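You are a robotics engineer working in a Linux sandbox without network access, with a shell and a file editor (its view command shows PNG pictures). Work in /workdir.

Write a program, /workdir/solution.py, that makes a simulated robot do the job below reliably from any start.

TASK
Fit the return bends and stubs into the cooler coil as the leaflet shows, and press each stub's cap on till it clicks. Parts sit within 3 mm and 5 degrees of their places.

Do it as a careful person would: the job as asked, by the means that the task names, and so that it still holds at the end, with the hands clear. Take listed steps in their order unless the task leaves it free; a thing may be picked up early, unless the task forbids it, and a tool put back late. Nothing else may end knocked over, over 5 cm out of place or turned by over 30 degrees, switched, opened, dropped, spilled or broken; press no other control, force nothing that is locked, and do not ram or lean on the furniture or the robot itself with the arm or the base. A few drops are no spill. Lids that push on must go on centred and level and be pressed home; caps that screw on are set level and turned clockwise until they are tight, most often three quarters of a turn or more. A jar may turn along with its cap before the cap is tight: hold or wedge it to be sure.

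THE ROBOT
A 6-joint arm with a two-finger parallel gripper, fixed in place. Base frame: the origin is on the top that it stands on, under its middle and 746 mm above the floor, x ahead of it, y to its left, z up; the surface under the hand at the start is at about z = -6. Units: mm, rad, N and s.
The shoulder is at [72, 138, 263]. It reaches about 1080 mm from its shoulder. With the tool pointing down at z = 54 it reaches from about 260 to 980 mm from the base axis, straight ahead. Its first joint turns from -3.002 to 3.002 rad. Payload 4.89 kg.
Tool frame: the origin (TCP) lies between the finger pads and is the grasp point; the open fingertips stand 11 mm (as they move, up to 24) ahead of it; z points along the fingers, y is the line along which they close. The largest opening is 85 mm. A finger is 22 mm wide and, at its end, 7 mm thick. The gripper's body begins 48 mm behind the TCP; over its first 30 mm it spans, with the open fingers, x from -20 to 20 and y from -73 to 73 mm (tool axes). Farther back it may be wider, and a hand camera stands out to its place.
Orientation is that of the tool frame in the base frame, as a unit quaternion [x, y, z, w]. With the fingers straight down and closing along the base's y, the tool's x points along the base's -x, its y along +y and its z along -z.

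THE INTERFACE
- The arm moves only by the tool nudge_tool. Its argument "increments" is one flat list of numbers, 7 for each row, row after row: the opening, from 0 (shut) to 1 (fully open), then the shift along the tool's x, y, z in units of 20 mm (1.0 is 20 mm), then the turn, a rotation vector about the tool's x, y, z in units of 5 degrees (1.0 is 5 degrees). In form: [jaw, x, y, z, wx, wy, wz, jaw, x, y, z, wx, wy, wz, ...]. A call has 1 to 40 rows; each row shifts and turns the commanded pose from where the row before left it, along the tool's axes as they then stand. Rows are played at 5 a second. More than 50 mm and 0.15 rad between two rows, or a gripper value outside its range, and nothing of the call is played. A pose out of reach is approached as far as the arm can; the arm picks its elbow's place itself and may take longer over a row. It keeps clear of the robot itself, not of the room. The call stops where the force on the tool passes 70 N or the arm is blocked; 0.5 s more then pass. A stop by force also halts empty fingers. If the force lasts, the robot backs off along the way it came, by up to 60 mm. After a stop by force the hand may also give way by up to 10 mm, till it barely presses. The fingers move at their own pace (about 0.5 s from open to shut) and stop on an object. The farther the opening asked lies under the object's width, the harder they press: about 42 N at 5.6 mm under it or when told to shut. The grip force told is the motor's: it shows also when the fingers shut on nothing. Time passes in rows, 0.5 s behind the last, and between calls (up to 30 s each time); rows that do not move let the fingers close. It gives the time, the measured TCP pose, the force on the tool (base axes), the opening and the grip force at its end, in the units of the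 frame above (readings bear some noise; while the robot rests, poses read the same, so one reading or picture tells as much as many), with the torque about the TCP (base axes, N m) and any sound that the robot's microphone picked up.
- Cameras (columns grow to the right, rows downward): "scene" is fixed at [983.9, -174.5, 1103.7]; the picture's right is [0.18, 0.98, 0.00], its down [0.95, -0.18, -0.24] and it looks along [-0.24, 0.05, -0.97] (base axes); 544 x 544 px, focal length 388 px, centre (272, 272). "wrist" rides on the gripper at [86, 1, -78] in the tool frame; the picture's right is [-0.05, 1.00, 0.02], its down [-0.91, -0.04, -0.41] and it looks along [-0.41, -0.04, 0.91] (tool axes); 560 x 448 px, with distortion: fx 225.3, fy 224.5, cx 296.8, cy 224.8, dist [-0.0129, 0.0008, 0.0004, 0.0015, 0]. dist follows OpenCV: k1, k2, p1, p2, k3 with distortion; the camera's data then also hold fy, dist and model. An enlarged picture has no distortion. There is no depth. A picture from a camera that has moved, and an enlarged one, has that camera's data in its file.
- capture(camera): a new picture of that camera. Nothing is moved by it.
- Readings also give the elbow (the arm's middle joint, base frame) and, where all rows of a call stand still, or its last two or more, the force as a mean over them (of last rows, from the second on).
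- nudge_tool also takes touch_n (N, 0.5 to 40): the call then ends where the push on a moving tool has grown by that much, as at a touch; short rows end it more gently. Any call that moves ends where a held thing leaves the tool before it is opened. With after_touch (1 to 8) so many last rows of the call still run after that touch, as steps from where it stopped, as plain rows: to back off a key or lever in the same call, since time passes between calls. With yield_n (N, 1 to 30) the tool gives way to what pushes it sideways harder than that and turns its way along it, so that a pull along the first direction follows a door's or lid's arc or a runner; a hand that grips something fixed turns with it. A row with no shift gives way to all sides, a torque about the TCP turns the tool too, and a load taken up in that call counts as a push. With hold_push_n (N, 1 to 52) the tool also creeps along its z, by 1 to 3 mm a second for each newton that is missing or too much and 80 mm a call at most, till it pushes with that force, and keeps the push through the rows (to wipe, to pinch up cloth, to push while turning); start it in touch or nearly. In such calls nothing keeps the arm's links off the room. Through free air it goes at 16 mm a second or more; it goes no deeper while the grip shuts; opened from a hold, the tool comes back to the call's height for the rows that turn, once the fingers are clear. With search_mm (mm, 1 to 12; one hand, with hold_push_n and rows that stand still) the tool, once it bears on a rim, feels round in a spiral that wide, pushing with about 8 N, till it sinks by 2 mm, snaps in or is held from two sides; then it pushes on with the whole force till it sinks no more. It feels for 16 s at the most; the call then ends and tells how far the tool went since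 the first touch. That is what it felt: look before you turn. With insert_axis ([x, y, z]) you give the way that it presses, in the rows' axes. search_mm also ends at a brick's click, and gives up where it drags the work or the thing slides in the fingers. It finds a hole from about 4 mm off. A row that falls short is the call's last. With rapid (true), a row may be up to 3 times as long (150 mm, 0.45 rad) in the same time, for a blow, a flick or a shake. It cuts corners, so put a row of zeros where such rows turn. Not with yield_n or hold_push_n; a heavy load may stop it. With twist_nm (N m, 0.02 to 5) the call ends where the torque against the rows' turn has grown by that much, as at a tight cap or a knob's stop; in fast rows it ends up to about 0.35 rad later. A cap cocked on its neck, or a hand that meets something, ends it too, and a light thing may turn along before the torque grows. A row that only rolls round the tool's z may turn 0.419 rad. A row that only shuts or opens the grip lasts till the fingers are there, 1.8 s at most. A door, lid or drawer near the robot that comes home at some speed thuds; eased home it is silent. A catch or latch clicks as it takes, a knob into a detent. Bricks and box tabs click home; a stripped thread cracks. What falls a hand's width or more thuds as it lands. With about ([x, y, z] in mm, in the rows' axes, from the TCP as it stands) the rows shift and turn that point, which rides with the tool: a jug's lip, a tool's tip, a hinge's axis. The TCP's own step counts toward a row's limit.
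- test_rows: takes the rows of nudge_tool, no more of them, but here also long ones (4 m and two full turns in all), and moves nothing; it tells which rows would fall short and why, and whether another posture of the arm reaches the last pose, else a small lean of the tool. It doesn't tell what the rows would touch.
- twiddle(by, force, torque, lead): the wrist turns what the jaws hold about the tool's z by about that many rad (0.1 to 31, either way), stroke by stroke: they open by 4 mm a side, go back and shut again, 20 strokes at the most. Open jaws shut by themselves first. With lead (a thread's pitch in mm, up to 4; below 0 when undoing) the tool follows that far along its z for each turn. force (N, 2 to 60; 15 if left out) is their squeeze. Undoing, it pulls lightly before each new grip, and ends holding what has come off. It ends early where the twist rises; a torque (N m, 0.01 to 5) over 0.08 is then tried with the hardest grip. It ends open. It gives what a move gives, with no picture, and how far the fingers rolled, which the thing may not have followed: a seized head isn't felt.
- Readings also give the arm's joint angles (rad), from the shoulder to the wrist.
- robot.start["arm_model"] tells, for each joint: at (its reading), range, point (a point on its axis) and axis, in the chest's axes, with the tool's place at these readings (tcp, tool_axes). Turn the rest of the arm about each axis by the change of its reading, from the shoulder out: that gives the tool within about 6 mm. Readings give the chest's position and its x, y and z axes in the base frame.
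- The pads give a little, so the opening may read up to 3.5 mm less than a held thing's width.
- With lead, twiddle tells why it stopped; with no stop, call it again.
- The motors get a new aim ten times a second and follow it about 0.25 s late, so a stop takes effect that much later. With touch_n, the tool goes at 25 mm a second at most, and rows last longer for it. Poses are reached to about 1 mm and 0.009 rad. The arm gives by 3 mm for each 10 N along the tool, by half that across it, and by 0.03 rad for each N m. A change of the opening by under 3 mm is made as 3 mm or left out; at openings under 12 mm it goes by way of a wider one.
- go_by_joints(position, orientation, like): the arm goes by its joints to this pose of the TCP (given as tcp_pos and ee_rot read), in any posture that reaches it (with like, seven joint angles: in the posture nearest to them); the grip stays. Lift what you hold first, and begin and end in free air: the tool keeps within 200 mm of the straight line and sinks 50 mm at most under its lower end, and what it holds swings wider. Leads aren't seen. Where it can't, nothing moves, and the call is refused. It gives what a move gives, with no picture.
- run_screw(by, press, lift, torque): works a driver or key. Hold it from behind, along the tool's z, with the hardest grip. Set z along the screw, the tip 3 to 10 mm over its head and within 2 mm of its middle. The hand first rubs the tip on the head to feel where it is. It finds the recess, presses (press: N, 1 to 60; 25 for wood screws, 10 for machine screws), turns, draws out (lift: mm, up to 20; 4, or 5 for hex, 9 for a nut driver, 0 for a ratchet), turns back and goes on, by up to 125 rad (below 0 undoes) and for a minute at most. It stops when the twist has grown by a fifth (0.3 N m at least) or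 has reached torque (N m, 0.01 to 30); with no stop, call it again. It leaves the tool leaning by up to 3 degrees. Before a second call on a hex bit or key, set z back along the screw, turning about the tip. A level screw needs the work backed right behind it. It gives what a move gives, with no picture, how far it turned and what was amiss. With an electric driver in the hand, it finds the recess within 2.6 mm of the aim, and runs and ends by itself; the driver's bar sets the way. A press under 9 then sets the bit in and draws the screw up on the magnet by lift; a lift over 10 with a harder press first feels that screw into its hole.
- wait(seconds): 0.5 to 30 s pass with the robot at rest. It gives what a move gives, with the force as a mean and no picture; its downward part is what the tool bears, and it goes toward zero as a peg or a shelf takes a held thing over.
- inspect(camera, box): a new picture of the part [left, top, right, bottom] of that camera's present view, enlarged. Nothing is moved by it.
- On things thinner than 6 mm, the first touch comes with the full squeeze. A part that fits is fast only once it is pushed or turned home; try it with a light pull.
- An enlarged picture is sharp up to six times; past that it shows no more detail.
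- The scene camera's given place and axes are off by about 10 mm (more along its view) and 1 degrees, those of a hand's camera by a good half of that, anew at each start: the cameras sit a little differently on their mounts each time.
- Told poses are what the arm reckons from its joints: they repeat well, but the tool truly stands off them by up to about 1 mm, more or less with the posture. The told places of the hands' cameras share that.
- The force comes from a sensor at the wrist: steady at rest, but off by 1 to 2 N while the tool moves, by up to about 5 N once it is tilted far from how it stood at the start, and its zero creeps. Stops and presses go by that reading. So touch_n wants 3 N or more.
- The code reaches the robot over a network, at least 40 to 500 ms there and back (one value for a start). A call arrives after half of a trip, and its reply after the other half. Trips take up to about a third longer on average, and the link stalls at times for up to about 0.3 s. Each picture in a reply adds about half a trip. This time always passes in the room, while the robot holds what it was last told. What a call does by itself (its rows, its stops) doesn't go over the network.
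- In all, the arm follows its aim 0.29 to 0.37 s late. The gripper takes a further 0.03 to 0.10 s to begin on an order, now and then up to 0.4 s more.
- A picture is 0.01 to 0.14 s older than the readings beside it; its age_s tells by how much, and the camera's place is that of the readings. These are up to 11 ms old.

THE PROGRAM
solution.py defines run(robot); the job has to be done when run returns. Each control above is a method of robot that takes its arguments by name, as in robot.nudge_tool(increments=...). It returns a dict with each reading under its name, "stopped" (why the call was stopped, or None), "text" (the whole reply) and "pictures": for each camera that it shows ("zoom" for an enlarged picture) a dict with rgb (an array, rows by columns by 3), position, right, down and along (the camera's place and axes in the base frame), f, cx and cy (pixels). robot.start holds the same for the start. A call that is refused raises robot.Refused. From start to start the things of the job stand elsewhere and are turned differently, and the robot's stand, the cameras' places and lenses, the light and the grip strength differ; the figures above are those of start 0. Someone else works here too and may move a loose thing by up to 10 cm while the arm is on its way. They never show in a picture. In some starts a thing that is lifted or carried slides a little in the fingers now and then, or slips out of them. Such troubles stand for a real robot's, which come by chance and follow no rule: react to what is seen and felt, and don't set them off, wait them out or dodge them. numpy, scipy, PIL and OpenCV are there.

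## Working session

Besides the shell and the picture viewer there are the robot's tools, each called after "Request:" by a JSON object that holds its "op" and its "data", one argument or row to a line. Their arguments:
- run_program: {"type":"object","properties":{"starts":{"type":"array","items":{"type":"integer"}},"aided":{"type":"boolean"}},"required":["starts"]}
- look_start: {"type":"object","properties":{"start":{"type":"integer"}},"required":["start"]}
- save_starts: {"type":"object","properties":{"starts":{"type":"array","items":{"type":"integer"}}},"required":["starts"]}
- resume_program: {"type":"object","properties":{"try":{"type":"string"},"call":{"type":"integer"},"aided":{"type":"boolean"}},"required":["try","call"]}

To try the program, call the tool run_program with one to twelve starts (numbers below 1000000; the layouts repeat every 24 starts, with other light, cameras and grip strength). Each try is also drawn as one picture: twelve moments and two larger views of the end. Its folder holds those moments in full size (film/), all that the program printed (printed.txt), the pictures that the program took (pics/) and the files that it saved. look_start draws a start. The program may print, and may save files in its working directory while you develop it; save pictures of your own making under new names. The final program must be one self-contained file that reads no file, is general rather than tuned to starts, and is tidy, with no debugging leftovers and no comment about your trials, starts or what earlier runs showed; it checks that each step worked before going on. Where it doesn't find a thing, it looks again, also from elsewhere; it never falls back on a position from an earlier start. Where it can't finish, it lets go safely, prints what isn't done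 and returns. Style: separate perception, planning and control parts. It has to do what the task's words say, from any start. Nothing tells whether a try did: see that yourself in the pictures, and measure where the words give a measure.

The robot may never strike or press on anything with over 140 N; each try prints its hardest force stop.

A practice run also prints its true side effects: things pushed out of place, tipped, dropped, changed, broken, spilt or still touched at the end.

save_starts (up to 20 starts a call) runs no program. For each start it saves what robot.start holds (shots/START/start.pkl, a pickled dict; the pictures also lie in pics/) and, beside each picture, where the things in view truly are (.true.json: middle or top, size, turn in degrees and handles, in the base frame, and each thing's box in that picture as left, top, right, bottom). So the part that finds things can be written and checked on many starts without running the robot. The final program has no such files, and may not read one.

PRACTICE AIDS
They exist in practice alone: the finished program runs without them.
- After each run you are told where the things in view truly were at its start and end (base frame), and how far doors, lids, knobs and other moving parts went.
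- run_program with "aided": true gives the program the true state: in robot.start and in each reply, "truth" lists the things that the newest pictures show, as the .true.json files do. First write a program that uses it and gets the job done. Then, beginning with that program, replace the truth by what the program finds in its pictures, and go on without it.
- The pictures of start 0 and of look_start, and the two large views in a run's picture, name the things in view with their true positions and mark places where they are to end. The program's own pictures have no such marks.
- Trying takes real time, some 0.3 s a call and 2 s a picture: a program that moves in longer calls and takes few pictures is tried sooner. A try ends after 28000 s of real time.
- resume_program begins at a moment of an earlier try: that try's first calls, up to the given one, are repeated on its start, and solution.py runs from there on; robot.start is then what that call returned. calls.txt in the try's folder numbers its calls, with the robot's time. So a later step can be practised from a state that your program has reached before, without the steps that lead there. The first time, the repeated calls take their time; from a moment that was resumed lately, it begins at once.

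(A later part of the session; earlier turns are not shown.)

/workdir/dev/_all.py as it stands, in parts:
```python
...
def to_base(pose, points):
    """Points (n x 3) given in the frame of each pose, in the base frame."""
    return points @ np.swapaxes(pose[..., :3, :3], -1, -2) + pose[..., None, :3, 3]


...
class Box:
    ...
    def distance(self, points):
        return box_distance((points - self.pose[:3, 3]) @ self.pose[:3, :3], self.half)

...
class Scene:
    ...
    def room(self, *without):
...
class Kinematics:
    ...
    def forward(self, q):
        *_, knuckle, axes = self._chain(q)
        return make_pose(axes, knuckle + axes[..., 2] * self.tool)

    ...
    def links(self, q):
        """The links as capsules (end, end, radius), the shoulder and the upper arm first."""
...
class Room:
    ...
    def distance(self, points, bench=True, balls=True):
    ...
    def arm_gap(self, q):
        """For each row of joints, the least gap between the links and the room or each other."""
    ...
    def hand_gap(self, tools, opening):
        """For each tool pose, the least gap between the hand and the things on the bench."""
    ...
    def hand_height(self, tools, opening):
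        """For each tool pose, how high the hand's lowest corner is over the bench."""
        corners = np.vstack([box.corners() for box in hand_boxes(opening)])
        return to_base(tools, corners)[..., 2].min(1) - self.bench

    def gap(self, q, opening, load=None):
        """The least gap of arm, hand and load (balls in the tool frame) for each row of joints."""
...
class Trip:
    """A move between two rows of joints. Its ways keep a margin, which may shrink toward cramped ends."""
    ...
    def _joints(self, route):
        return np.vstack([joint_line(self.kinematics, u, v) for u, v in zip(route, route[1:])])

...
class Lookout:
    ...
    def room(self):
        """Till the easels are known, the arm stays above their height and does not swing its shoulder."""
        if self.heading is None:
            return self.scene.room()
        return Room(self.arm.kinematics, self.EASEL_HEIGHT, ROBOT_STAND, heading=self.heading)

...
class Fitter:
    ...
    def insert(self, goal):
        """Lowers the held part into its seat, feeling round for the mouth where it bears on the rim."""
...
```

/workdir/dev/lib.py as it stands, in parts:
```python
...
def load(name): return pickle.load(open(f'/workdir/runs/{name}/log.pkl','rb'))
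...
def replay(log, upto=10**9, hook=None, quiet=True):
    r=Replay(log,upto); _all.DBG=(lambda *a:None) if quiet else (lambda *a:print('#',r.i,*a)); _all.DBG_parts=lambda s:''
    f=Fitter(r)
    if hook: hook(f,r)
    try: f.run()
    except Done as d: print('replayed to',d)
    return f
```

```bash
cd /workdir && cat dev/src/50_grasp.py; cat dev/lib.py dev/rec.py pr.sh dev/t_plan.py dev/ed.py
```

```text
Transfer = collections.namedtuple("Transfer", "pick cost")

JAW_PLAY = 12.0
APPROACH = 45.0
LIFT = 24.0
GRASP_DIRECTIONS = cone(np.radians([0, 8, 16, 24, 31, 38, 45, 52, 60]), 24)


def backed(tools, distance):
    return shifted(tools, -distance * tools[..., :3, 2])


def grasp_candidates(part):
    """Tool poses whose pads close across the part's centre line, and what speaks against each."""
    shape, axes = part.shape, part.pose[:3, :3]
    directions = np.vstack([GRASP_DIRECTIONS, -axes[:, 2]])
    last = len(shape.line) - 1
    spots = [last // 2] if shape.is_cap else np.linspace(0, last, 13 if shape.span else 9).round().astype(int)[1:-1]
    bites = (6.0, 3.0, 0.0) if shape.is_cap else (15.0, 9.0, 5.0, -1.5)
    poses, costs = [], []
    for spot in spots:
        crossing = np.cross(directions, axes @ shape.tangents[spot])
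        slanted = norm(crossing) > 0.1
        z, y = np.tile(directions[slanted], (2, 1)), unit(np.vstack([crossing[slanted], -crossing[slanted]]))
        if shape.span:
            cost = 0.6 * np.arccos(np.minimum(np.abs(y @ axes[:, 1]), 1)) + 2.5 * abs(spot / last - 0.5)
        else:
            z, y = np.vstack([z, np.tile(-axes[:, 2], (24, 1))]), np.vstack([y, circle(1.0, 24) @ axes.T])
            cost = 0.0 if shape.is_cap else 0.5 * (1 - spot / last)
        for rank, bite in enumerate(bites):
            place = at(part.pose, shape.line[spot]) - z * (fingertip(2 * shape.radius) - bite)
            poses.append(make_pose(np.stack([np.cross(y, z), y, z], -1), place))
            costs.append(cost + 0.15 * rank + 0.5 * angle_between(z, -UP))
    return np.vstack(poses), np.concatenate(costs)


def centred_grips(part, tools):
    """The tool poses centred on what lies between the pads, and whether the grip is sound."""
    shape = part.shape
    thickness = 2 * shape.radius
    in_hand = inverse(tools) @ part.pose

    def between_pads(points):
        return np.all(np.abs(points - [0, 0, fingertip(thickness) - 19]) < [11, shape.radius + JAW_PLAY, 19], -1)

    skin = to_base(in_hand, shape.skin.reshape(-1, 3))
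    gripped = between_pads(skin)
    low, high = np.where(gripped, skin[..., 1], 0).min(1), np.where(gripped, skin[..., 1], 0).max(1)
    sound = (high - low < thickness + 2.5) & (between_pads(to_base(in_hand, shape.line)).sum(1) >= 4)
    middles = to_base(in_hand, shape.balls[:, :3])
    for box in gripper_boxes(thickness)[2:] + hand_boxes(thickness + JAW_PLAY):
        sound &= box.distance(middles).min(1) > shape.radius + 1.5
    return shifted(tools, tools[:, :3, 1] * (low + high)[:, None] / 2), sound


def squared_up(shape, in_hand, share=1.0):
    """Poses in the tool frame after the pads have turned a bend flat against them, or a share of that way."""
    if not shape.span:
        return in_hand
    line = to_base(in_hand, shape.line)
    weights = np.exp(-(norm(line - [0, 0, 5]) / 12) ** 2)[..., None]
    pivots = (weights * line).sum(-2) / weights.sum(-2)
    normals = in_hand[..., :3, 1] * np.where(in_hand[..., 1:2, 1] < 0, -1, 1)
    angles = share * angle_between(normals, [0, 1, 0])
    turns = make_pose(from_rotvec(unit(np.cross(normals, [0, 1, 0])) * angles[..., None]), pivots * [1, 0, 1])
    return turns @ shifted(in_hand, -pivots)


def crampedness(room, tools, opening):
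    """What it costs to bring the hand to these poses and away again; infinite where it can't be done."""
    costs = np.zeros(len(tools))
    for poses in (tools, backed(tools, APPROACH / 2), backed(tools, APPROACH), shifted(tools, LIFT * UP)):
        joints, fits = room.kinematics.solve(poses)
        costs[~fits] = np.inf
        for gap_of, least, ample in ((lambda k: room.hand_height(poses[k], opening), 1.2, 2.0),
                                     (lambda k: room.arm_gap(joints[k]), 3.0, 25.0),
                                     (lambda k: room.hand_gap(poses[k], opening), 1.5, 10.0)):
            left = np.flatnonzero(np.isfinite(costs))
            if len(left):
                gaps = gap_of(left)
                costs[left] = np.maximum(costs[left], np.where(gaps < least, np.inf, np.maximum(1 - gaps / ample, 0) ** 2))
    return costs


def plan_transfer(room, part, goals, goal_costs=0.0):
    """The best grasp for bringing a part to one of some poses, or None."""
    kinematics = room.kinematics
    picks, costs = grasp_candidates(part)
    joints, fits = kinematics.solve(picks)
    costs += 0.03 * np.abs(joints[:, 5]) + np.maximum(0.45 - joints[:, 2], 0)
    order = np.flatnonzero(fits)[np.argsort(costs[fits])]
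    opening = 2 * part.shape.radius + JAW_PLAY
    best = None
    for first in range(0, len(order), 150):
        batch = order[first:first + 150]
        bound = best.cost if best else np.inf
        if costs[batch[0]] > bound - 0.05:
            break
        tools, sound = centred_grips(part, picks[batch])
        taking = np.full(len(batch), np.inf)
        taking[sound] = costs[batch[sound]] + crampedness(room, tools[sound], opening)
        in_hand = inverse(tools) @ part.pose
        places = goals[:, None] @ inverse(squared_up(part.shape, in_hand, np.abs(in_hand[:, 1, 1]) > 0.8))
        totals = taking + np.reshape(goal_costs, (-1, 1)) + 0.5 * angle_between(places[..., :3, 2], -UP)
        g, k = np.nonzero((totals < bound) & (places[..., 2, 2] < -0.45))
        place_joints, reached = kinematics.solve(places[g, k])
        totals = totals[g, k] + 0.03 * np.abs(place_joints[:, 5])
        tried = np.flatnonzero(reached)[np.argsort(totals[reached])[:300]]
        g, k = g[tried], k[tried]
        totals = totals[tried] + crampedness(room, places[g, k], opening)
        if len(totals) and totals.min() < bound:
            best = Transfer(tools[k[totals.argmin()]], totals.min())
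    return best


def plan_placing(room, held, goals, goal_costs=0.0):
    """The best of some poses to bring a held part to, or None."""
    tools = goals @ inverse(held.pose)
    costs = goal_costs + 0.5 * angle_between(tools[:, :3, 2], -UP) + 0.03 * np.abs(room.kinematics.solve(tools)[0][:, 5])
    costs += crampedness(room, tools, 2 * held.shape.radius + JAW_PLAY)
    return goals[costs.argmin()] if np.isfinite(costs).any() else None


def equal_poses(shape, pose):
    """The poses in which a part looks as it does in this one."""
    count = 2 if shape.span else 24
    spins = make_pose(turn(2, np.arange(count) * 2 * np.pi / count), np.zeros(3))
    if not shape.span and not shape.is_cap:
        spins = np.vstack([spins, spins @ make_pose(turn(0, np.pi), shape.height * UP)])
    return pose @ spins


def plan_seats(coil, kit, links, long_stub_first):
    """Every part at its place, grouped by the leaflet's steps: long bends, short bends, stubs, caps."""
    floors = coil.sockets - Coil.SEAT_DEPTH * coil.scale * UP
    long_bends, short_bends, stubs, caps = steps = [], [], [], []
    for a, b in floors[np.array(links)]:
        pose = make_pose(turn(2, np.arctan2(*(b - a)[1::-1])), (a + b) / 2)
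        if norm(b - a) > 1.2 * kit.short_bend.span:
            long_bends.append(Part(kit.long_bend, pose))
        else:
            short_bends.append(Part(kit.short_bend, pose))
    tubes = (kit.long_stub, kit.short_stub) if long_stub_first else (kit.short_stub, kit.long_stub)
    for floor, stub, cap in zip(floors[[Coil.INLET, Coil.OUTLET]], tubes, (kit.red_cap, kit.blue_cap)):
        stubs.append(Part(stub, make_pose(np.eye(3), floor)))
        caps.append(Part(cap, make_pose(np.eye(3), floor + (stub.height - Coil.SEAT_DEPTH * coil.scale) * UP)))
    return steps


def plan_rest_poses(scene, part):
    """Poses on bare bench within easy reach at which a part can be set down for a new grip, and their costs."""
    ground, room = scene.ground, scene.room(part)
    own = cKDTree(part.balls()[:, :2]).query(ground.cells[:, :2])[0] < 16
    space = np.minimum(cKDTree(ground.cells[~ground.bare & ~own]).query(ground.cells)[0] + 10,
                       room.distance(ground.cells + 45 * UP, bench=False))
    reach = norm((ground.cells - scene.kinematics.shoulder)[:, :2])
    costs = (np.maximum(110 - space, 0) / 80 + np.maximum(np.abs(reach - 590) - 170, 0) / 150
             + norm(ground.cells - part.middle) / 2000)
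    costs[(space < 32 + part.shape.span / 2) | ~ground.bare | (to_local(scene.coil.pose, ground.cells)[:, 1] > 430)] = np.inf
    spots, spot_costs = [], []
    while len(spots) < 7 and np.isfinite(costs.min()):
        spots.append(ground.cells[costs.argmin()])
        spot_costs.append(costs.min())
        costs[norm(ground.cells - spots[-1]) < 90] = np.inf
    attitudes = [np.eye(3)] if part.shape.span or part.shape.is_cap else [np.eye(3), turn(0, np.pi)]
    axes = (turn(2, np.arange(16) * np.pi / 8)[:, None] @ np.array(attitudes)).reshape(-1, 3, 3)
    middle = part.shape.middle
    poses = make_pose(axes, np.reshape(spots, (-1, 1, 3)) + middle - axes @ middle)
    return poses.reshape(-1, 4, 4), np.repeat(spot_costs, len(axes))


EASEL_OPENING = 50.0
EASEL_LIFT = 22.0


def plan_easel_grip(scene, easel, goal):
    """A tool pose on an easel's top edge from which it can be carried straight to a goal, or None."""
    kinematics = scene.kinematics
    options = np.array(list(itertools.product((0, -0.05, 0.05, -0.1, 0.1), np.radians(np.arange(-45, 46, 15)), (0, np.pi))))
    axes = easel.sheet[:3, :3] @ turn(2, options[:, 1]) @ turn(0, np.pi / 2) @ turn(2, options[:, 2])
    grips = make_pose(axes, easel.top_edge(options[:, 0]) - easel.sheet[:3, :3] @ [0, 7, 2])
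    joints, fits = kinematics.solve(grips)
    costs = 6 * np.abs(options[:, 0]) + 0.4 * np.abs(options[:, 1]) + 0.05 * np.abs(joints[:, 5])
    room = scene.room(easel)
    for change in easel_way(easel, goal, 5):
        on_way, reached = kinematics.solve(change @ grips)
        fits &= reached & (np.abs(on_way[:, 5] - joints[:, 5]) < 2) & (room.gap(on_way, EASEL_OPENING) > 5)
    for end in (easel, goal):
        alone = Room(kinematics, room.bench, end.boxes())
        for distance in (0, APPROACH + 15):
            at_end, reached = kinematics.solve(backed(end.pose @ inverse(easel.pose) @ grips, distance))
            gaps = alone.arm_gap(at_end)
            fits &= reached & (gaps > -4)
            costs += np.maximum(15 - gaps, 0) / 30
    return grips[fits][costs[fits].argmin()] if fits.any() else None


def easel_way(easel, goal, count):
    """Even steps from an easel's place to a goal, as changes of pose."""
    change = goal.values - easel.values
    change[3] = wrap(change[3])
    return [Leaflet(*easel.values + share * change).pose @ inverse(easel.pose) for share in np.linspace(0, 1, count)]


def plan_easel_shift(scene, easel, postures):
    """The nearest place on bare bench at which an easel leaves room for some rows of joints, and a grip for it."""
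    kinematics, ground, room = scene.kinematics, scene.ground, scene.room(easel)
    taken = ground.cells[~ground.bare & (easel.boxes()[1].distance(ground.cells) > 28)]
    taken = taken[norm(taken - easel.pose[:3, 3]) < 650]
    frame = np.vstack([box.edge_points(20.0) for box in easel.boxes()[:2]])
    arm = joined(make_balls(np.linspace(a, b, 12), radius) for a, b, radius in kinematics.links(postures))
    hand = to_base(kinematics.forward(postures), np.vstack([box.corners() for box in hand_boxes(30.0)]))
    body = joined([arm, make_balls(hand, 0)])
    body = body[body[:, 2] - body[:, 3] < easel.top_edge()[0, 2] + 40]
    pivot = at(easel.pose, (0, easel.width / 4, 0))
    shifts = np.array(list(itertools.product(range(-300, 301, 20), range(-100, 221, 20), range(-48, 49, 8))), float)
    shifts = shifts[np.argsort(norm(shifts * [1, 1, 3]))]
    for margin, (x, y, degrees) in itertools.product((24, 12), shifts):
        axes = turn(2, np.radians(degrees))
        change = make_pose(axes, pivot - axes @ pivot + easel.pose[:3, :3] @ [x, y, 0])
        goal = easel.moved(change)
        if (goal.board().distance(body[:, :3]) - body[:, 3]).min() < margin or goal.boxes()[1].distance(taken).min() < 6:
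            continue
        gaps = [room.distance(to_base(step, frame), bench=False).min() for step in easel_way(easel, goal, 7)]
        if min(gaps) >= min(10, gaps[0] - 1):
            grip = plan_easel_grip(scene, easel, goal)
            if grip is not None:
                return goal, grip
    return None


import glob, pickle, sys, os
_src = ''.join(open(f).read() for f in sorted(glob.glob('/workdir/dev/src/*.py')))
open('/workdir/dev/_all.py','w').write(_src)
sys.path.insert(0,'/workdir/dev')
from _all import *
np.set_printoptions(precision=2, suppress=True, linewidth=170)
def load(name): return pickle.load(open(f'/workdir/runs/{name}/log.pkl','rb'))
def save(name, rgb): cv2.imwrite(f'/workdir/v/{name}.png', np.clip(rgb,0,255).astype(np.uint8)[...,::-1] if rgb.ndim==3 else np.clip(rgb,0,255).astype(np.uint8))
def mont(name, ims, cols, w):
    out=[]
    for im in ims:
        im=np.clip(np.asarray(im),0,255).astype(np.uint8)
        if im.ndim==2: im=np.dstack([im]*3)
        out.append(cv2.resize(im,(w,int(im.shape[0]*w/im.shape[1])),interpolation=cv2.INTER_AREA if w<im.shape[1] else cv2.INTER_CUBIC))
    H=max(i.shape[0] for i in out)
    out=[np.vstack([i,np.zeros((H-i.shape[0],w,3),np.uint8)]) for i in out]
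    while len(out)%cols: out.append(np.zeros((H,w,3),np.uint8))
    save(name,np.vstack([np.hstack(out[i:i+cols]) for i in range(0,len(out),cols)]))
def views_of(log, mounts=None):
    mounts = mounts or {'wrist':Mount(),'scene':Mount()}
    out={}; 
    for i,(n,kw,o) in enumerate(log):
        if 'ee_rot' in o: pose=make_pose(Rotation.from_quat(o['ee_rot']).as_matrix(),o['tcp_pos']); op=o['opening']
        if n=='inspect':
            v=View(o['pictures']['zoom'],mounts[kw['camera']],gripper_boxes(op,pose)); v.tool=pose; v.cam=kw['camera']; v.truth=o.get('truth'); v.opening=op; out[i]=v
    return out
def overlay(v, parts, cl, half=60, size=300, reach=3, mask=True):
    p=parts[0]; c=v.project(p.middle); h=half/v.pixel_size(p.middle); k=size/(2*h)
    A=np.array([[k,0,size/2-k*c[0]],[0,k,size/2-k*c[1]]])
    im=cv2.warpAffine(np.clip(v.rgb,0,255).astype(np.uint8),A,(size,size),flags=cv2.INTER_CUBIC)
    t=cv2.warpAffine(v.tint(p.shape.colour),A,(size,size)); m=np.dstack([np.clip(t*400,0,255),(t>View.TINTED)*120,np.clip(t*400,0,255)])
    for p in parts:
        P,N,O=find_edges(v,p,cl,reach)
        for a,n,o in zip(P,N,O):
            q=A@[*v.project(a),1]; cv2.circle(im,(int(q[0]*8),int(q[1]*8)),8,(0,255,0) if np.isfinite(o) else (255,0,255),-1,cv2.LINE_AA,3)
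            if np.isfinite(o):
                r=A@[*v.project(a+o*n),1]; cv2.line(im,(int(q[0]*8),int(q[1]*8)),(int(r[0]*8),int(r[1]*8)),(255,255,0),1,cv2.LINE_AA,3)
    return [im,m] if mask else [im]
def truth_near(o, pos, r=60):
    return [(t['name'],[int(x) for x in t['centre']],t.get('yaw'),t.get('tilt')) for t in (o.get('truth') or []) if norm(np.array(t['centre'])-pos)<r]
import _all
class Done(Exception): pass
class Replay:
    class Refused(Exception): pass
    def __init__(s, log, upto=10**9): s.log=log; s.start=log[0][2]; s.i=0; s.upto=upto
    def __getattr__(s, name):
        def call(**kw):
            s.i+=1
            if s.i>s.upto or s.i>=len(s.log) or s.log[s.i][0]!=name: raise Done(s.i)
            return s.log[s.i][2]
        return call
def replay(log, upto=10**9, hook=None, quiet=True):
    r=Replay(log,upto); _all.DBG=(lambda *a:None) if quiet else (lambda *a:print('#',r.i,*a)); _all.DBG_parts=lambda s:''
    f=Fitter(r)
    if hook: hook(f,r)
    try: f.run()
    except Done as d: print('replayed to',d)
    return f


import pickle as _pickle, time as _time, traceback as _tb, sys as _sys
class _Rec:
    def __init__(s, robot):
        s._r = robot; s.start = robot.start; s.Refused = robot.Refused; s.log = [('start', {}, robot.start)]
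    def __getattr__(s, name):
        f = getattr(s._r, name)
        def call(**kw):
            o = f(**kw); s.log.append((name, kw, o))
            hs = [l for l in o['text'].splitlines() if l.startswith('heard')]
            if hs or (o['stopped'] and 'as much as was asked' not in o['stopped'] and 'it sank' not in o['stopped']) or 'out of reach' in o['text']:
                print('   #%d' % (len(s.log) - 1), hs, (o['stopped'] or 'OUT OF REACH' * ('out of reach' in o['text'])).split(';')[0], o.get('tcp_pos'))
            return o
        return call
_run = run
_REC = [None]
def DBG(*a):
    print('#%d' % (len(_REC[0].log) - 1), *[np.round(x, 2).tolist() if isinstance(x, (np.ndarray, float, np.floating)) else x for x in a])
def run(robot):
    r = _REC[0] = _Rec(robot); t = _time.process_time(); out = _sys.stdout
    with open('dbg.txt', 'w') as f:
        import builtins; p = builtins.print; globals()['print'] = lambda *a: p(*a, file=f)
        try: _run(r)
        except Exception: print(_tb.format_exc()); p('CRASH')
        finally:
            _pickle.dump(r.log, open('log.pkl', 'wb')); print('cpu', round(_time.process_time() - t), 'calls', len(r.log))
def DBG_parts(scene):
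    n = [sum(p.shape is s for p in (*scene.parts, *scene.seated)) for s in scene.kit.shapes]
    return str(n) + ' '.join('%s%s m%.2f t%d' % (p.shape.name, p.middle.astype(int), p.match, np.degrees(p.tilt)) for p in scene.parts if p.match < 0.7 or p.tilt > 0.3)
#!/bin/bash
for d in $(ls -dv /workdir/runs/$1*); do echo "== $(basename $d)"; grep -v '^ *$' $d/dbg.txt | grep -Ev ' (0\.[0-9]|1\.[0-3])/[0-9]+ None| feel | felt .*, -?[01]\.[0-9]*\]|heard: snap|easel 0\.[5-9]|easel (gripped|lifted|set)|calibrated.* 0\.[0-3][0-9]*$|(survey|rescan).*\[3, 6, 1, 1, 1, 1\]$|confirm 0\.[6-9]|^cpu|on its way \(stopped in row [0-9]*: the held' | sed 's/; the commanded pose is now the measured one//' | cut -c1-150 | head -${2:-30}; done
import sys,time; sys.path.insert(0,'/workdir/dev')
from t_parts import *
L=pickle.load(open('dev/layouts.pkl','rb'))
st=pickle.load(open('shots/0/start.pkl','rb')); kin=Kinematics(st)
LINKS=((1, 2), (3, 7), (5, 10), (6, 12), (8, 13), (9, 14), (11, 15), (16, 17), (18, 19))
def leaf(t):
    W=t['size'][0]; F=make_pose(turn(2,np.radians(t['yaw'])),[*t['centre'][:2],t['foot_top_z'][0]])
    return Leaflet(*at(F,(0,-.237*W,0)),np.radians(t['yaw']),W)
if __name__=='__main__':
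    print(kin.range, kin.tool, kin.wrist); print(L[0]['coil'],L[8]['coil']); print([(k,len([t for t in L[k]['things'] if t['name'] in NAMES])) for k in sorted(L)])
def sub(f, a, b):
    p='/workdir/dev/src/'+f; s=open(p).read()
    assert s.count(a)==1, (f, s.count(a), a[:80])
    open(p,'w').write(s.replace(a,b))
def between(f, a, z, b):
    """replace from the start of a up to (not including) z"""
    p='/workdir/dev/src/'+f; s=open(p).read()
    assert s.count(a)==1, (f, s.count(a), a[:80])
    i=s.index(a); j=s.index(z,i+1) if z else len(s)
    open(p,'w').write(s[:i]+b+s[j:])
```

```bash
cd /workdir && cat dev/src/00_head.py; sed -n '/^class Ground/,$p' dev/src/30_parts.py
```

```text
"""Fits return bends, stubs and caps into a cooler coil as its leaflet shows.

The file has four parts: shapes (what the things are like), perception (what the
pictures show), planning (grasps, viewpoints, paths) and control (what the robot does).
Lengths are in mm, angles in rad and forces in N. Poses are 4 x 4 matrices in the base frame.
"""
import collections
import contextlib
import copy
import itertools

import cv2
import numpy as np
from scipy import ndimage
from scipy.optimize import least_squares
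from scipy.sparse import csr_matrix
from scipy.sparse.csgraph import dijkstra
from scipy.spatial import cKDTree
from scipy.spatial.transform import Rotation

# ======================================================================================
# Shapes
# ======================================================================================

UP = np.array([0.0, 0.0, 1.0])


def unit(v):
    v = np.asarray(v, float)
    return v / np.maximum(np.linalg.norm(v, axis=-1, keepdims=True), 1e-9)


def norm(v):
    return np.linalg.norm(v, axis=-1)


def wrap(angle):
    return (angle + np.pi) % (2 * np.pi) - np.pi


def angle_between(a, b):
    return np.arccos(np.clip(np.sum(unit(a) * unit(b), -1), -1, 1))


def turn(axis, angle):
    """Rotation matrices about the x (0), y (1) or z (2) axis."""
    angle = np.asarray(angle, float)
    i, j = (axis + 1) % 3, (axis + 2) % 3
    m = np.zeros(angle.shape + (3, 3))
    m[..., axis, axis] = 1
    m[..., i, i] = m[..., j, j] = np.cos(angle)
    m[..., j, i] = np.sin(angle)
    m[..., i, j] = -np.sin(angle)
    return m


def from_rotvec(w):
    return Rotation.from_rotvec(w).as_matrix()


def to_rotvec(m):
    return Rotation.from_matrix(m).as_rotvec()


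def make_pose(axes, place):
    axes, place = np.asarray(axes, float), np.asarray(place, float)
    pose = np.zeros(np.broadcast_shapes(axes.shape[:-2], place.shape[:-1]) + (4, 4))
    pose[..., :3, :3], pose[..., :3, 3], pose[..., 3, 3] = axes, place, 1
    return pose


def shifted(pose, shift):
    return make_pose(pose[..., :3, :3], pose[..., :3, 3] + shift)


def inverse(pose):
    return np.linalg.inv(pose)


def to_base(pose, points):
    """Points (n x 3) given in the frame of each pose, in the base frame."""
    return points @ np.swapaxes(pose[..., :3, :3], -1, -2) + pose[..., None, :3, 3]


def to_local(pose, points):
    return (points - pose[..., None, :3, 3]) @ pose[..., :3, :3]


def at(pose, point):
    return pose[..., :3, :3] @ np.asarray(point, float) + pose[..., :3, 3]


def circle(radius, count):
    a = np.arange(count) * 2 * np.pi / count
    return radius * np.column_stack([np.cos(a), np.sin(a), np.zeros(count)])


def level_grid(xs, ys, z):
    x, y = np.meshgrid(xs, ys, indexing="ij")
    return np.stack([x, y, np.full(x.shape, float(z))], -1)


def box_distance(points, half):
    """Signed distance of points from a box about the origin."""
    d = np.abs(points) - half
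    return norm(np.maximum(d, 0)) + np.minimum(d.max(-1), 0)


def make_balls(middles, radius):
    middles = np.reshape(middles, (-1, 3))
    return np.column_stack([middles, np.full(len(middles), float(radius))])


def moved_balls(pose, balls):
    return np.column_stack([to_base(pose, balls[:, :3]), balls[:, 3]])


def joined(balls):
    return np.vstack([np.zeros((0, 4)), *balls])


class Box:
    SIGNS = np.array(list(itertools.product((-1.0, 1.0), repeat=3)))

    def __init__(self, frame, low, high):
        self.half = np.abs(np.subtract(high, low)) / 2
        self.pose = make_pose(frame[:3, :3], at(frame, np.add(low, high) / 2))

    def corners(self):
        return to_base(self.pose, self.SIGNS * self.half)

    def distance(self, points):
        return box_distance((points - self.pose[:3, 3]) @ self.pose[:3, :3], self.half)

    def entry(self, eye, points, margin=0.0):
        """Where the lines of sight to the points enter the box, as a share of their length; inf for a miss."""
        axes = self.pose[:3, :3]
        origin, rays = (eye - self.pose[:3, 3]) @ axes, (points - eye) @ axes + 1e-9
        a, b = (-self.half - margin - origin) / rays, (self.half + margin - origin) / rays
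        enter, leave = np.minimum(a, b).max(-1), np.maximum(a, b).min(-1)
        return np.where((enter < leave) & (leave > 0), enter, np.inf)

    def edge_points(self, spacing):
        c = self.corners()
        points = [c]
        for a, b in itertools.combinations(range(8), 2):
            if a ^ b in (1, 2, 4):
                points.append(np.linspace(c[a], c[b], int(norm(c[a] - c[b]) / spacing) + 2)[1:-1])
        return np.vstack(points)


class Coil:
    """The coil. Its frame lies in the middle of the socket rims, the IN socket at -x, -y.

    The sizes here and those of the parts hold for a pitch of 50 mm and scale with it.
    """

    PITCH = 50.0
    COLUMNS, ROWS = 5, 4
    GRID = np.array([(i - 2, j - 1.5, 0) for j in range(4) for i in range(5)])
    INLET, OUTLET = 0, 4
    MOUTH_RADIUS = 9.5
    SOCKET_HEIGHT = 20.0
    SEAT_DEPTH = 12.0
    HEIGHT = 95.3

    def __init__(self, x, y, z, yaw, pitch):
        self.values = np.array([x, y, z, yaw, pitch])
        self.pose = make_pose(turn(2, yaw), [x, y, z])
        self.scale = pitch / self.PITCH
        self.sockets = to_base(self.pose, self.GRID * pitch)
        self.plate = z - self.SOCKET_HEIGHT * self.scale
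        self.bench = z - self.HEIGHT * self.scale

    def boxes(self):
        s = self.scale
        return [Box(self.pose, np.array([-127, -105, -self.HEIGHT]) * s, np.array([127, 102, -self.SOCKET_HEIGHT]) * s),
                Box(self.pose, np.array([-142, -110, -self.HEIGHT]) * s, np.array([142, 107, 14 - self.HEIGHT]) * s)]

    def balls(self):
        return make_balls(self.sockets[:, None] - np.outer([8, 14], UP) * self.scale, 10.5 * self.scale)

    def rim_balls(self):
        return make_balls(self.sockets - 2 * UP, 11.3 * self.scale)


class Leaflet:
    """A leaflet on its easel. Its frame lies mid-way along its foot; lengths are shares of its width."""

    LEAN, LENGTH, DEPTH = np.radians(30), 0.73, 0.47
    USUAL_WIDTH = 420.0
    PLAN_PITCH = 0.0583
    PLAN = np.array([0.2996, 0.1663, 0]) + Coil.GRID * PLAN_PITCH
    LONG_STUB_TOPS = np.array([[-0.177, 0.209, 0], [0.034, 0.182, 0]])

    def __init__(self, x, y, z, yaw, width):
        self.values = np.array([x, y, z, yaw, width])
        self.width = width
        self.pose = make_pose(turn(2, yaw), [x, y, z])
        self.sheet = self.pose @ make_pose(turn(0, np.pi / 2 - self.LEAN), [0, 0, 0])
        self.plan = self.on_sheet(self.PLAN)

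    def on_sheet(self, points):
        return to_base(self.sheet, points * self.width)

    def top_edge(self, shares=(-0.5, 0.5)):
        return self.on_sheet(np.array([(share, self.LENGTH, 0) for share in shares]))

    def offset_from(self, other):
        return norm(self.top_edge() - other.top_edge()).max()

    def moved(self, change):
        pose = change @ self.pose
        return Leaflet(*pose[:3, 3], np.arctan2(pose[1, 0], pose[0, 0]), self.width)

    def board(self):
        w = self.width
        return Box(self.sheet, (-w / 2, 0, -6), (w / 2, self.LENGTH * w, 0))

    def boxes(self):
        """The board, its foot plate, and the room that its struts take."""
        w = self.width
        slope = self.pose @ make_pose(turn(0, 0.43), [0, self.DEPTH * w, 0])
        return [self.board(), Box(self.pose, (-w / 2, 0, 0), (w / 2, self.DEPTH * w, 6)),
                Box(slope, (-0.34 * w, -0.16 * w, 0), (0.34 * w, 0, 0.37 * w)),
                Box(slope, (-0.34 * w, -4, 0), (0.34 * w, 0, 0.48 * w))]


class Shape:
    """A kind of part: a round body along a centre line. Its frame lies under its middle, z up."""

    def __init__(self, name, colour, count, radius, height, span=0.0, corner=0.0):
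        self.name, self.colour, self.count = name, colour, count
        self.radius, self.height, self.span = radius, height, span
        self.is_cap = colour != "copper"
        self.middle = height / 2 * UP
        knots = np.outer([0, height], UP)
        if span:
            a = np.linspace(0, np.pi / 2, 40)
            arc = [span / 2 - corner, 0, height - radius - corner] + corner * np.column_stack([np.cos(a), 0 * a, np.sin(a)])
            half = np.vstack([[span / 2, 0, 0], arc])
            knots = np.vstack([half * [-1, 1, 1], half[::-1]])
        run = np.concatenate([[0], np.cumsum(norm(np.diff(knots, axis=0)))])
        along = np.linspace(0, run[-1], 2 * int(run[-1] / 5) + 1)
        self.line = np.column_stack([np.interp(along, run, k) for k in knots.T])
        self.tangents = unit(np.gradient(self.line, axis=0))
        self.curved = norm(np.gradient(self.tangents, axis=0)) > 0.05
        inner = np.minimum(along, run[-1] - along) > 0.6 * radius
        self.balls = make_balls(self.line[inner], radius)
        ring = circle(radius, 24)
        across = np.cross([0, 1, 0], self.tangents)
        self.skin = self.line[:, None] + across[:, None] * ring[:, :1] + ring * [0, 1, 0]


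class Kit:
    """The parts that go into a coil of some scale."""

    def __init__(self, scale):
        tube, corner = 8.0 * scale, 25.0 * scale
        self.long_bend = Shape("long bend", "copper", 3, tube, 55 * scale, Coil.PITCH * np.sqrt(2) * scale, corner)
        self.short_bend = Shape("short bend", "copper", 6, tube, 55 * scale, Coil.PITCH * scale, corner)
        self.long_stub = Shape("long stub", "copper", 1, tube, 90 * scale)
        self.short_stub = Shape("short stub", "copper", 1, tube, 60 * scale)
        self.red_cap = Shape("red cap", "red", 1, 10.8 * scale, 16 * scale)
        self.blue_cap = Shape("blue cap", "blue", 1, 10.8 * scale, 16 * scale)
        self.shapes = [self.long_bend, self.short_bend, self.long_stub, self.short_stub, self.red_cap, self.blue_cap]


class Part:
    """A part at a pose; match is the share of its outline that the pictures confirm."""

    def __init__(self, shape, pose, match=1.0):
        self.shape, self.pose, self.match = shape, pose, match

    @property
    def middle(self):
        return at(self.pose, self.shape.middle)

    @property
    def tilt(self):
        return angle_between(self.pose[:3, 2], UP)

    @property
    def foot(self):
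        return to_base(self.pose, self.shape.skin)[..., 2].min()

    @property
    def top(self):
        return at(self.pose, self.shape.height * UP)

    def balls(self):
        return moved_balls(self.pose, self.shape.balls)

    def overlaps(self, other):
        return cKDTree(self.balls()[:, :3]).query(other.balls()[:, :3])[0].min() < 10

    def offset_from(self, other):
        """The farthest that its centre line lies from another part's, whichever way round."""
        a, b = to_base(self.pose, self.shape.line), to_base(other.pose, self.shape.line)
        return min(norm(a - b).max(), norm(a - b[::-1]).max())


class Ground:
    """A map of the bench: which cells are bare, and which lie under a blue rack."""

    def __init__(self, coil):
        self.cells = to_base(coil.pose, level_grid(np.arange(-700, 701, 9), np.arange(-280, 1100, 9), 0).reshape(-1, 3))
        self.bare = np.zeros(len(self.cells), bool)
        self.rack = self.bare.copy()

    def update(self, views, clutter, level):
        self.cells[:, 2] = level
        seen, bare, blue = np.zeros((3, len(self.cells)), bool)
        for view in views:
            shown = clutter.shows(view, self.cells) & (view.pixel_size(self.cells) < 2.5)
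            shown &= angle_between(view.eye - self.cells, UP) < 1.0
            light = cv2.medianBlur(cv2.morphologyEx(view.log_channel(1), cv2.MORPH_CLOSE, disc(3)), 5)
            contrast = view.sample(cv2.morphologyEx(light, cv2.MORPH_GRADIENT, disc(3)), self.cells)
            cool, warm = (view.sample(view.tint(colour), self.cells) for colour in ("blue", "copper"))
            lit = view.sample(light, self.cells) > np.median(light) - 0.65
            seen |= shown
            bare |= shown & lit & (contrast < 0.25) & (-0.12 < cool) & (cool < 0.18) & (warm < 0.1)
            blue |= shown & (cool > 0.2)
        self.bare[seen] = bare[seen]
        self.rack = (self.rack | blue) & ~bare


class Scene:
    """What the robot knows of the things on the bench. The first easel holds the coil's leaflet."""

    def __init__(self, kinematics, coil):
        self.kinematics, self.coil = kinematics, coil
        self.kit = Kit(coil.scale)
        self.ground = Ground(coil)
        self.easels, self.parts = [], []
        self.seated = {}

    def on_bench(self, x, y):
        return at(self.coil.pose, (x, y, self.coil.bench - self.coil.pose[2, 3]))

    def _solids(self, without):
        boxes = ROBOT_STAND + self.coil.boxes() + [b for e in self.easels if e not in without for b in e.boxes()]
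        return boxes, [self.coil.balls()] + [p.balls() for p in (*self.parts, *self.seated.values()) if p not in without]

    def clutter(self, *without):
        boxes, balls = self._solids(without)
        return Clutter(boxes, [*balls, self.coil.rim_balls()], [easel.board() for easel in self.easels])

    def room(self, *without):
        boxes, balls = self._solids(without)
        ribs = self.ground.cells[self.ground.rack]
        for part in self.parts:
            ribs = ribs[cKDTree(part.balls()[:, :2]).query(ribs[:, :2])[0] > (30 if part.shape.colour == "blue" else 12)]
        if self.ground not in without:
            balls.append(make_balls(ribs + 10 * UP, 8.0))
        return Room(self.kinematics, self.coil.bench, boxes, balls)

    def update_ground(self, views):
        self.ground.update(views, self.clutter(), self.coil.bench)

    def shown_share(self, views, part):
        """How much of a part's outline the views confirm; all of it if they don't tell."""
        hits, seen = outline_match(views, part, self.clutter(part)).sum(1)
        return hits / seen if seen > 30 else 1.0

    def missed_parts(self, views):
        """The loose parts that these views ought to show, but don't."""
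        return [part for part in self.parts if self.shown_share(views, part) < 0.3]

    def update_parts(self, views, middle, radius):
        """Brings the loose parts round a point up to date, on the bench and on top of the coil."""
        area = Box(self.coil.pose, (-620, -260, -200), (620, 470, 200))
        top = Box(self.coil.pose, (-140, -115, -200), (140, 115, 200))
        clutter = self.clutter(*self.parts)
        found = []
        for region, level in ((area, self.coil.bench), (top, self.coil.plate)):
            found += find_parts(views, self.kit.shapes, clutter.with_balls(p.balls() for p in found), level,
                                lambda p: (region.distance(p) < 0) & (norm((p - middle)[:, :2]) < radius))
        kept = [Part(p.shape, p.pose, min(p.match, self.shown_share(views, p) + 0.15)) for p in self.parts]
        self.parts = []
        for part in sorted(found + kept, key=weight, reverse=True):
            if part.match > 0.45 and not any(map(part.overlaps, self.parts)):
                self.parts.append(part)
        self.update_ground(views)
```

```bash
cd /workdir && for s in 14 8 9; do echo == $s; cut -c1-170 runs/017_start$s/dbg.txt | tail -22; done; ls runs/017_start14
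```

```text
== 14
#32 easel 0.66 [557.99, -169.04, 0.73]
#41 easel 0.67 [197.02, 337.04, 3.78]
#59 shift easel 1 [197.02, 337.04, -5.48, 3.78, 439.96] [283.6, 370.72, -5.48, -2.23, 439.96]
#64 easel gripped 3.2 [-0.02, 0.97, 0.87]
#65 easel lifted 3.2 [1.3, 0.6, -3.4]
#67 easel set 3.2 [-0.1, 0.3, 1.7] -0.2
#78 easel 0.59 [285.11, 371.28, -2.23]
Given up: the camera can't be brought to look at a place.
#84 easel gripped 3.2 [0.32, 0.33, 1.29]
#85 easel lifted 3.2 [-0.5, 0.3, -3.4]
#87 easel set 3.2 [-1.3, 0.6, 2.0] -0.6
#98 easel 0.65 [197.16, 335.28, 3.78]
Not fitted: all parts
cpu 7 calls 100
== 8
#32 easel 0.6 [351.48, -371.8, -0.12]
#41 easel 0.66 [412.3, 181.2, 2.53]
#53 no view [239.29, -63.89, 1.22] the camera can't be brought to look at a place
#53 shift easel 1 [412.3, 181.2, 1.22, 2.53, 412.98] None
Given up: the camera can't be brought to look at a place.
   #55 [] OUT OF REACH [-126.6, 306.7, 281.6]
Given up: the arm stopped on its way (out of reach, approached as far as the arm can: row 2 (row 2: the arm would meet the robot's body; short by 33.0 mm and 0.0 rad)).
Not fitted: all parts
cpu 9 calls 56
== 9
#208 plan long bend [731, -241, 26] 0.4/0 None
#223 feel 8.21
#225  felt [1.83, 0.01, -1.79]
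#243 examined short bend [400.66, -525.59, 26.33] 0.96 tilt 0.89 moved 2.15
#243 plan short bend [400, -525, 26] 0.4/0 None
#284 plan short bend [389, -216, 26] 0.1/0 None
#314 examined short bend [63.14, -409.62, 26.96] 0.95 tilt 0.4 moved 2.56
#314 plan short bend [63, -409, 26] 0.2/7 None
#326 no low way
   #327 [] stopped in row 7: the held thing left the tool [70.1, -409.7, 211.6]
Looking again: the arm stopped on its way (stopped in row 7: the held thing left the tool; the commanded pose is now the measured one).
#337 rescan [70, -409, 211] [3, 6, 1, 1, 1, 1]short bend[  -8 -535    3] m0.84 t91 short bend[ 325 -517   30] m0.69 t1 long stub[ 877 -416   47] m0.59 t0 short stub[ 794 
#345 examined short bend [-6.51, -535.0, 7.15] 0.97 tilt 91.36 moved 4.59
#345 plan short bend [-6, -535, 7] 3.8/38 3.4/38
#361 no low way
Looking again: there is no clear way for the arm.
#361 no low way
Given up: there is no clear way for the arm.
#361 no low way
Given up: there is no clear way for the arm.
Not fitted: short bend, short bend, short bend, short bend, short stub, long stub, red cap, blue cap
cpu 50 calls 363
calls.txt
dbg.txt
film
film.png
log.pkl
pics
printed.txt
solution.py
```

View /workdir/v/layouts.png

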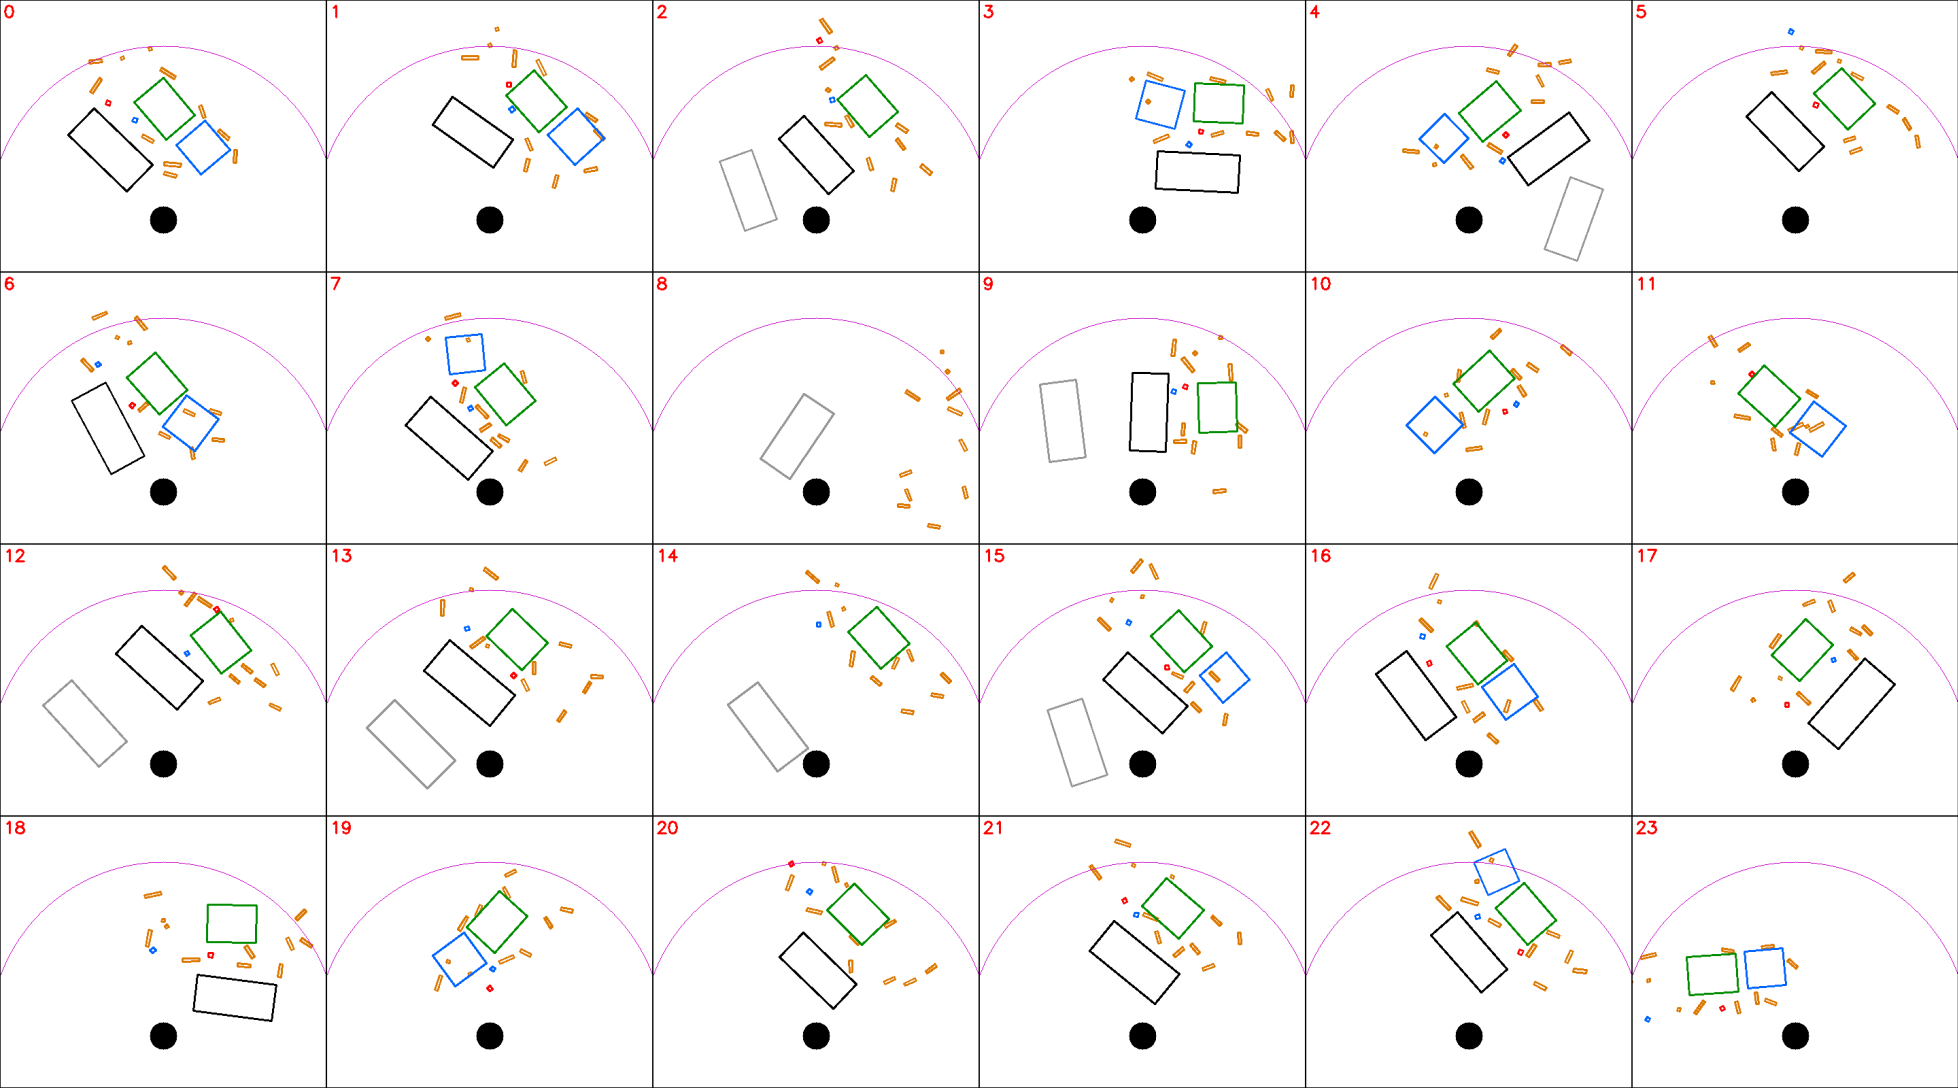

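View /workdir/runs/017_start8/film.png

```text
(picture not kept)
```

```bash
cd /workdir && cat > dev/t3.py <<'E'
import sys; sys.path.insert(0,'/workdir/dev')
from lib import *
import _all
def why(room,q,op,load=None):
    q=q[None]; out={}
    for i,(a,b,r) in enumerate(room.kinematics.links(q)):
        pts=np.linspace(a,b,20)
        ds=[bx.distance(pts).min()-r for bx in room.boxes]
        out['link%d/box%d'%(i,np.argmin(ds))]=min(ds)
    t=room.kinematics.forward(q)
    out['arm']=room.arm_gap(q)[0]; out['hand']=room.hand_gap(t,op)[0]; out['height']=room.hand_height(t,op)[0]
    if load is not None: out['load']=(room.distance(to_base(t, load[:, :3])) - load[:, 3]).min()
    return [(k,round(v,1)) for k,v in sorted(out.items(),key=lambda kv:kv[1])[:3]]
def hook(f,r):
    n=[0]
    def pw(self):
        p=orig(self)
        if p is None and n[0]<3:
            n[0]+=1
            a,b=self.ends
            print('#',r.i,'noway',a[0],b[0],self.end_gaps,'q',f.arm.joints)
            for h in (max(a[0][2],b[0][2]),520):
                path=self._joints([a, ([*a[0][:2], h], *a[1:]), ([*b[0][:2], h], *b[1:]), b]); g=self.room.gap(path,self.opening,self.load); k=g.argmin()
                print('   h',h,k,len(g),g[k],path[k],why(self.room,path[k],self.opening,self.load))
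        return p
    _all.Trip.plain_way=pw
orig=_all.Trip.plain_way
if __name__=='__main__':
  for s in sys.argv[1:]:
    print('==',s); f=replay(load(s),hook=hook)
E
python dev/t3.py 017_start14 017_start8 017_start9 2>&1 | cut -c1-220
```

```text
== 017_start14
# 50 noway [-17.85 273.52 243.17] [244.72 211.48 385.53] [32.64 26.25] q [ 1.48 -0.12  2.18  1.54  1.7   0.79]
   h 385.52523982582954 14 52 -11.453849894785357 [ 1.45 -0.23  1.89  1.14  1.71  0.75] [('link2/box1', np.float64(-11.5)), ('arm', np.float64(-11.5)), ('link1/box1', np.float64(3.0))]
   h 520 15 75 -10.42573812952223 [ 1.48 -0.23  1.8   1.06  1.7   0.79] [('link2/box1', np.float64(-10.5)), ('arm', np.float64(-10.4)), ('link1/box1', np.float64(2.6))]
# 50 noway [-17.85 273.52 243.17] [274.09 163.21 384.86] [32.64 16.79] q [ 1.48 -0.12  2.18  1.54  1.7   0.79]
   h 384.86255858216265 15 43 -16.363301829589204 [ 1.4  -0.26  1.91  1.14  1.71  0.73] [('link2/box1', np.float64(-17.1)), ('arm', np.float64(-16.4)), ('link1/box1', np.float64(0.9))]
   h 520 15 66 -10.42573812952223 [ 1.48 -0.23  1.8   1.06  1.7   0.79] [('link2/box1', np.float64(-10.5)), ('arm', np.float64(-10.4)), ('link1/box1', np.float64(2.6))]
# 50 noway [-17.85 273.52 243.17] [211.25 224.33 394.67] [32.64 25.81] q [ 1.48 -0.12  2.18  1.54  1.7   0.79]
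   h 394.6725035445931 25 92 -18.317345585101386 [ 1.34 -0.28  1.89  1.12  1.69  0.35] [('arm', np.float64(-18.3)), ('link2/box1', np.float64(-18.3)), ('link1/box1', np.float64(4.0))]
   h 520 15 113 -10.42573812952223 [ 1.48 -0.23  1.8   1.06  1.7   0.79] [('link2/box1', np.float64(-10.5)), ('arm', np.float64(-10.4)), ('link1/box1', np.float64(2.6))]
Given up: the camera can't be brought to look at a place.
Not fitted: all parts
== 017_start8
# 53 noway [-125.69  306.56  242.83] [307.71  85.94 291.5 ] [14.26 34.31] q [1.99 0.04 2.06 1.68 1.95 0.18]
   h 291.50277480040745 17 50 -88.97131501796727 [ 1.63 -0.37  2.26  1.63  1.9   0.16] [('link2/box1', np.float64(-89.0)), ('arm', np.float64(-89.0)), ('link1/box1', np.float64(-65.6))]
   h 520 36 88 -89.87064860353998 [ 1.63 -0.38  1.67  1.03  1.9   0.16] [('link2/box1', np.float64(-89.9)), ('arm', np.float64(-89.9)), ('link1/box1', np.float64(-65.4))]
# 53 noway [-125.69  306.56  242.83] [ 184.01 -194.65  306.1 ] [14.26 27.14] q [1.99 0.04 2.06 1.68 1.95 0.18]
   h 306.1007459830679 36 60 -80.46932634874133 [ 1.52 -0.82  2.45  1.76  1.74  0.08] [('link1/box1', np.float64(-84.6)), ('arm', np.float64(-80.5)), ('link2/box1', np.float64(32.8))]
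   h 520 54 95 -84.62795598207043 [ 1.52 -0.71  1.87  1.29  1.74  0.08] [('arm', np.float64(-84.6)), ('link1/box1', np.float64(-82.6)), ('link2/box1', np.float64(-0.0))]
# 53 noway [-125.69  306.56  242.83] [ 249.38 -159.37  321.94] [14.26 18.46] q [1.99 0.04 2.06 1.68 1.95 0.18]
   h 321.94109563323747 31 64 -82.96028856166215 [ 1.48 -0.69  2.37  1.75  1.82  1.09] [('link1/box1', np.float64(-83.3)), ('arm', np.float64(-83.0)), ('link2/box1', np.float64(-13.6))]
   h 520 48 97 -83.26968429854632 [ 1.48 -0.62  1.83  1.28  1.82  1.09] [('link1/box1', np.float64(-83.6)), ('arm', np.float64(-83.3)), ('link2/box1', np.float64(-36.3))]
Given up: the camera can't be brought to look at a place.
Given up: the arm stopped on its way (out of reach, approached as far as the arm can: row 2 (row 2: the arm would meet the robot's body; short by 33.0 mm and 0.0 rad)).
Not fitted: all parts
== 017_start9
Looking again: the arm stopped on its way (stopped in row 7: the held thing left the tool; the commanded pose is now the measured one).
# 361 noway [ -10.54 -507.98   51.55] [ -53.89 -484.19   47.21] [18.2  21.12] q [-1.7   0.68  2.22  3.19  2.17  1.3 ]
   h 51.55415996850883 25 42 -10.885440388046717 [-1.96  0.65  1.76  1.92  1.72  0.51] [('link2/box1', np.float64(-10.9)), ('arm', np.float64(-10.9)), ('link3/box1', np.float64(-2.4))]
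   h 520 81 120 -43.99402458544372 [-2.08  0.59  0.71  0.36  1.55  0.03] [('link2/box1', np.float64(-44.0)), ('arm', np.float64(-44.0)), ('link3/box1', np.float64(-37.0))]
Looking again: there is no clear way for the arm.
# 361 noway [ -10.54 -507.98   51.55] [ -53.89 -484.19   47.21] [18.2  21.12] q [-1.7   0.68  2.22  3.19  2.17  1.3 ]
   h 51.55415996850883 25 42 -10.885440388046717 [-1.96  0.65  1.76  1.92  1.72  0.51] [('link2/box1', np.float64(-10.9)), ('arm', np.float64(-10.9)), ('link3/box1', np.float64(-2.4))]
   h 520 81 120 -43.99402458544372 [-2.08  0.59  0.71  0.36  1.55  0.03] [('link2/box1', np.float64(-44.0)), ('arm', np.float64(-44.0)), ('link3/box1', np.float64(-37.0))]
Given up: there is no clear way for the arm.
# 361 noway [ -10.54 -507.98   51.55] [ -53.89 -484.19   47.21] [18.2  21.12] q [-1.7   0.68  2.22  3.19  2.17  1.3 ]
   h 51.55415996850883 25 42 -10.885440388046717 [-1.96  0.65  1.76  1.92  1.72  0.51] [('link2/box1', np.float64(-10.9)), ('arm', np.float64(-10.9)), ('link3/box1', np.float64(-2.4))]
   h 520 81 120 -43.99402458544372 [-2.08  0.59  0.71  0.36  1.55  0.03] [('link2/box1', np.float64(-44.0)), ('arm', np.float64(-44.0)), ('link3/box1', np.float64(-37.0))]
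Given up: there is no clear way for the arm.
Not fitted: short bend, short bend, short bend, short bend, short stub, long stub, red cap, blue cap
```

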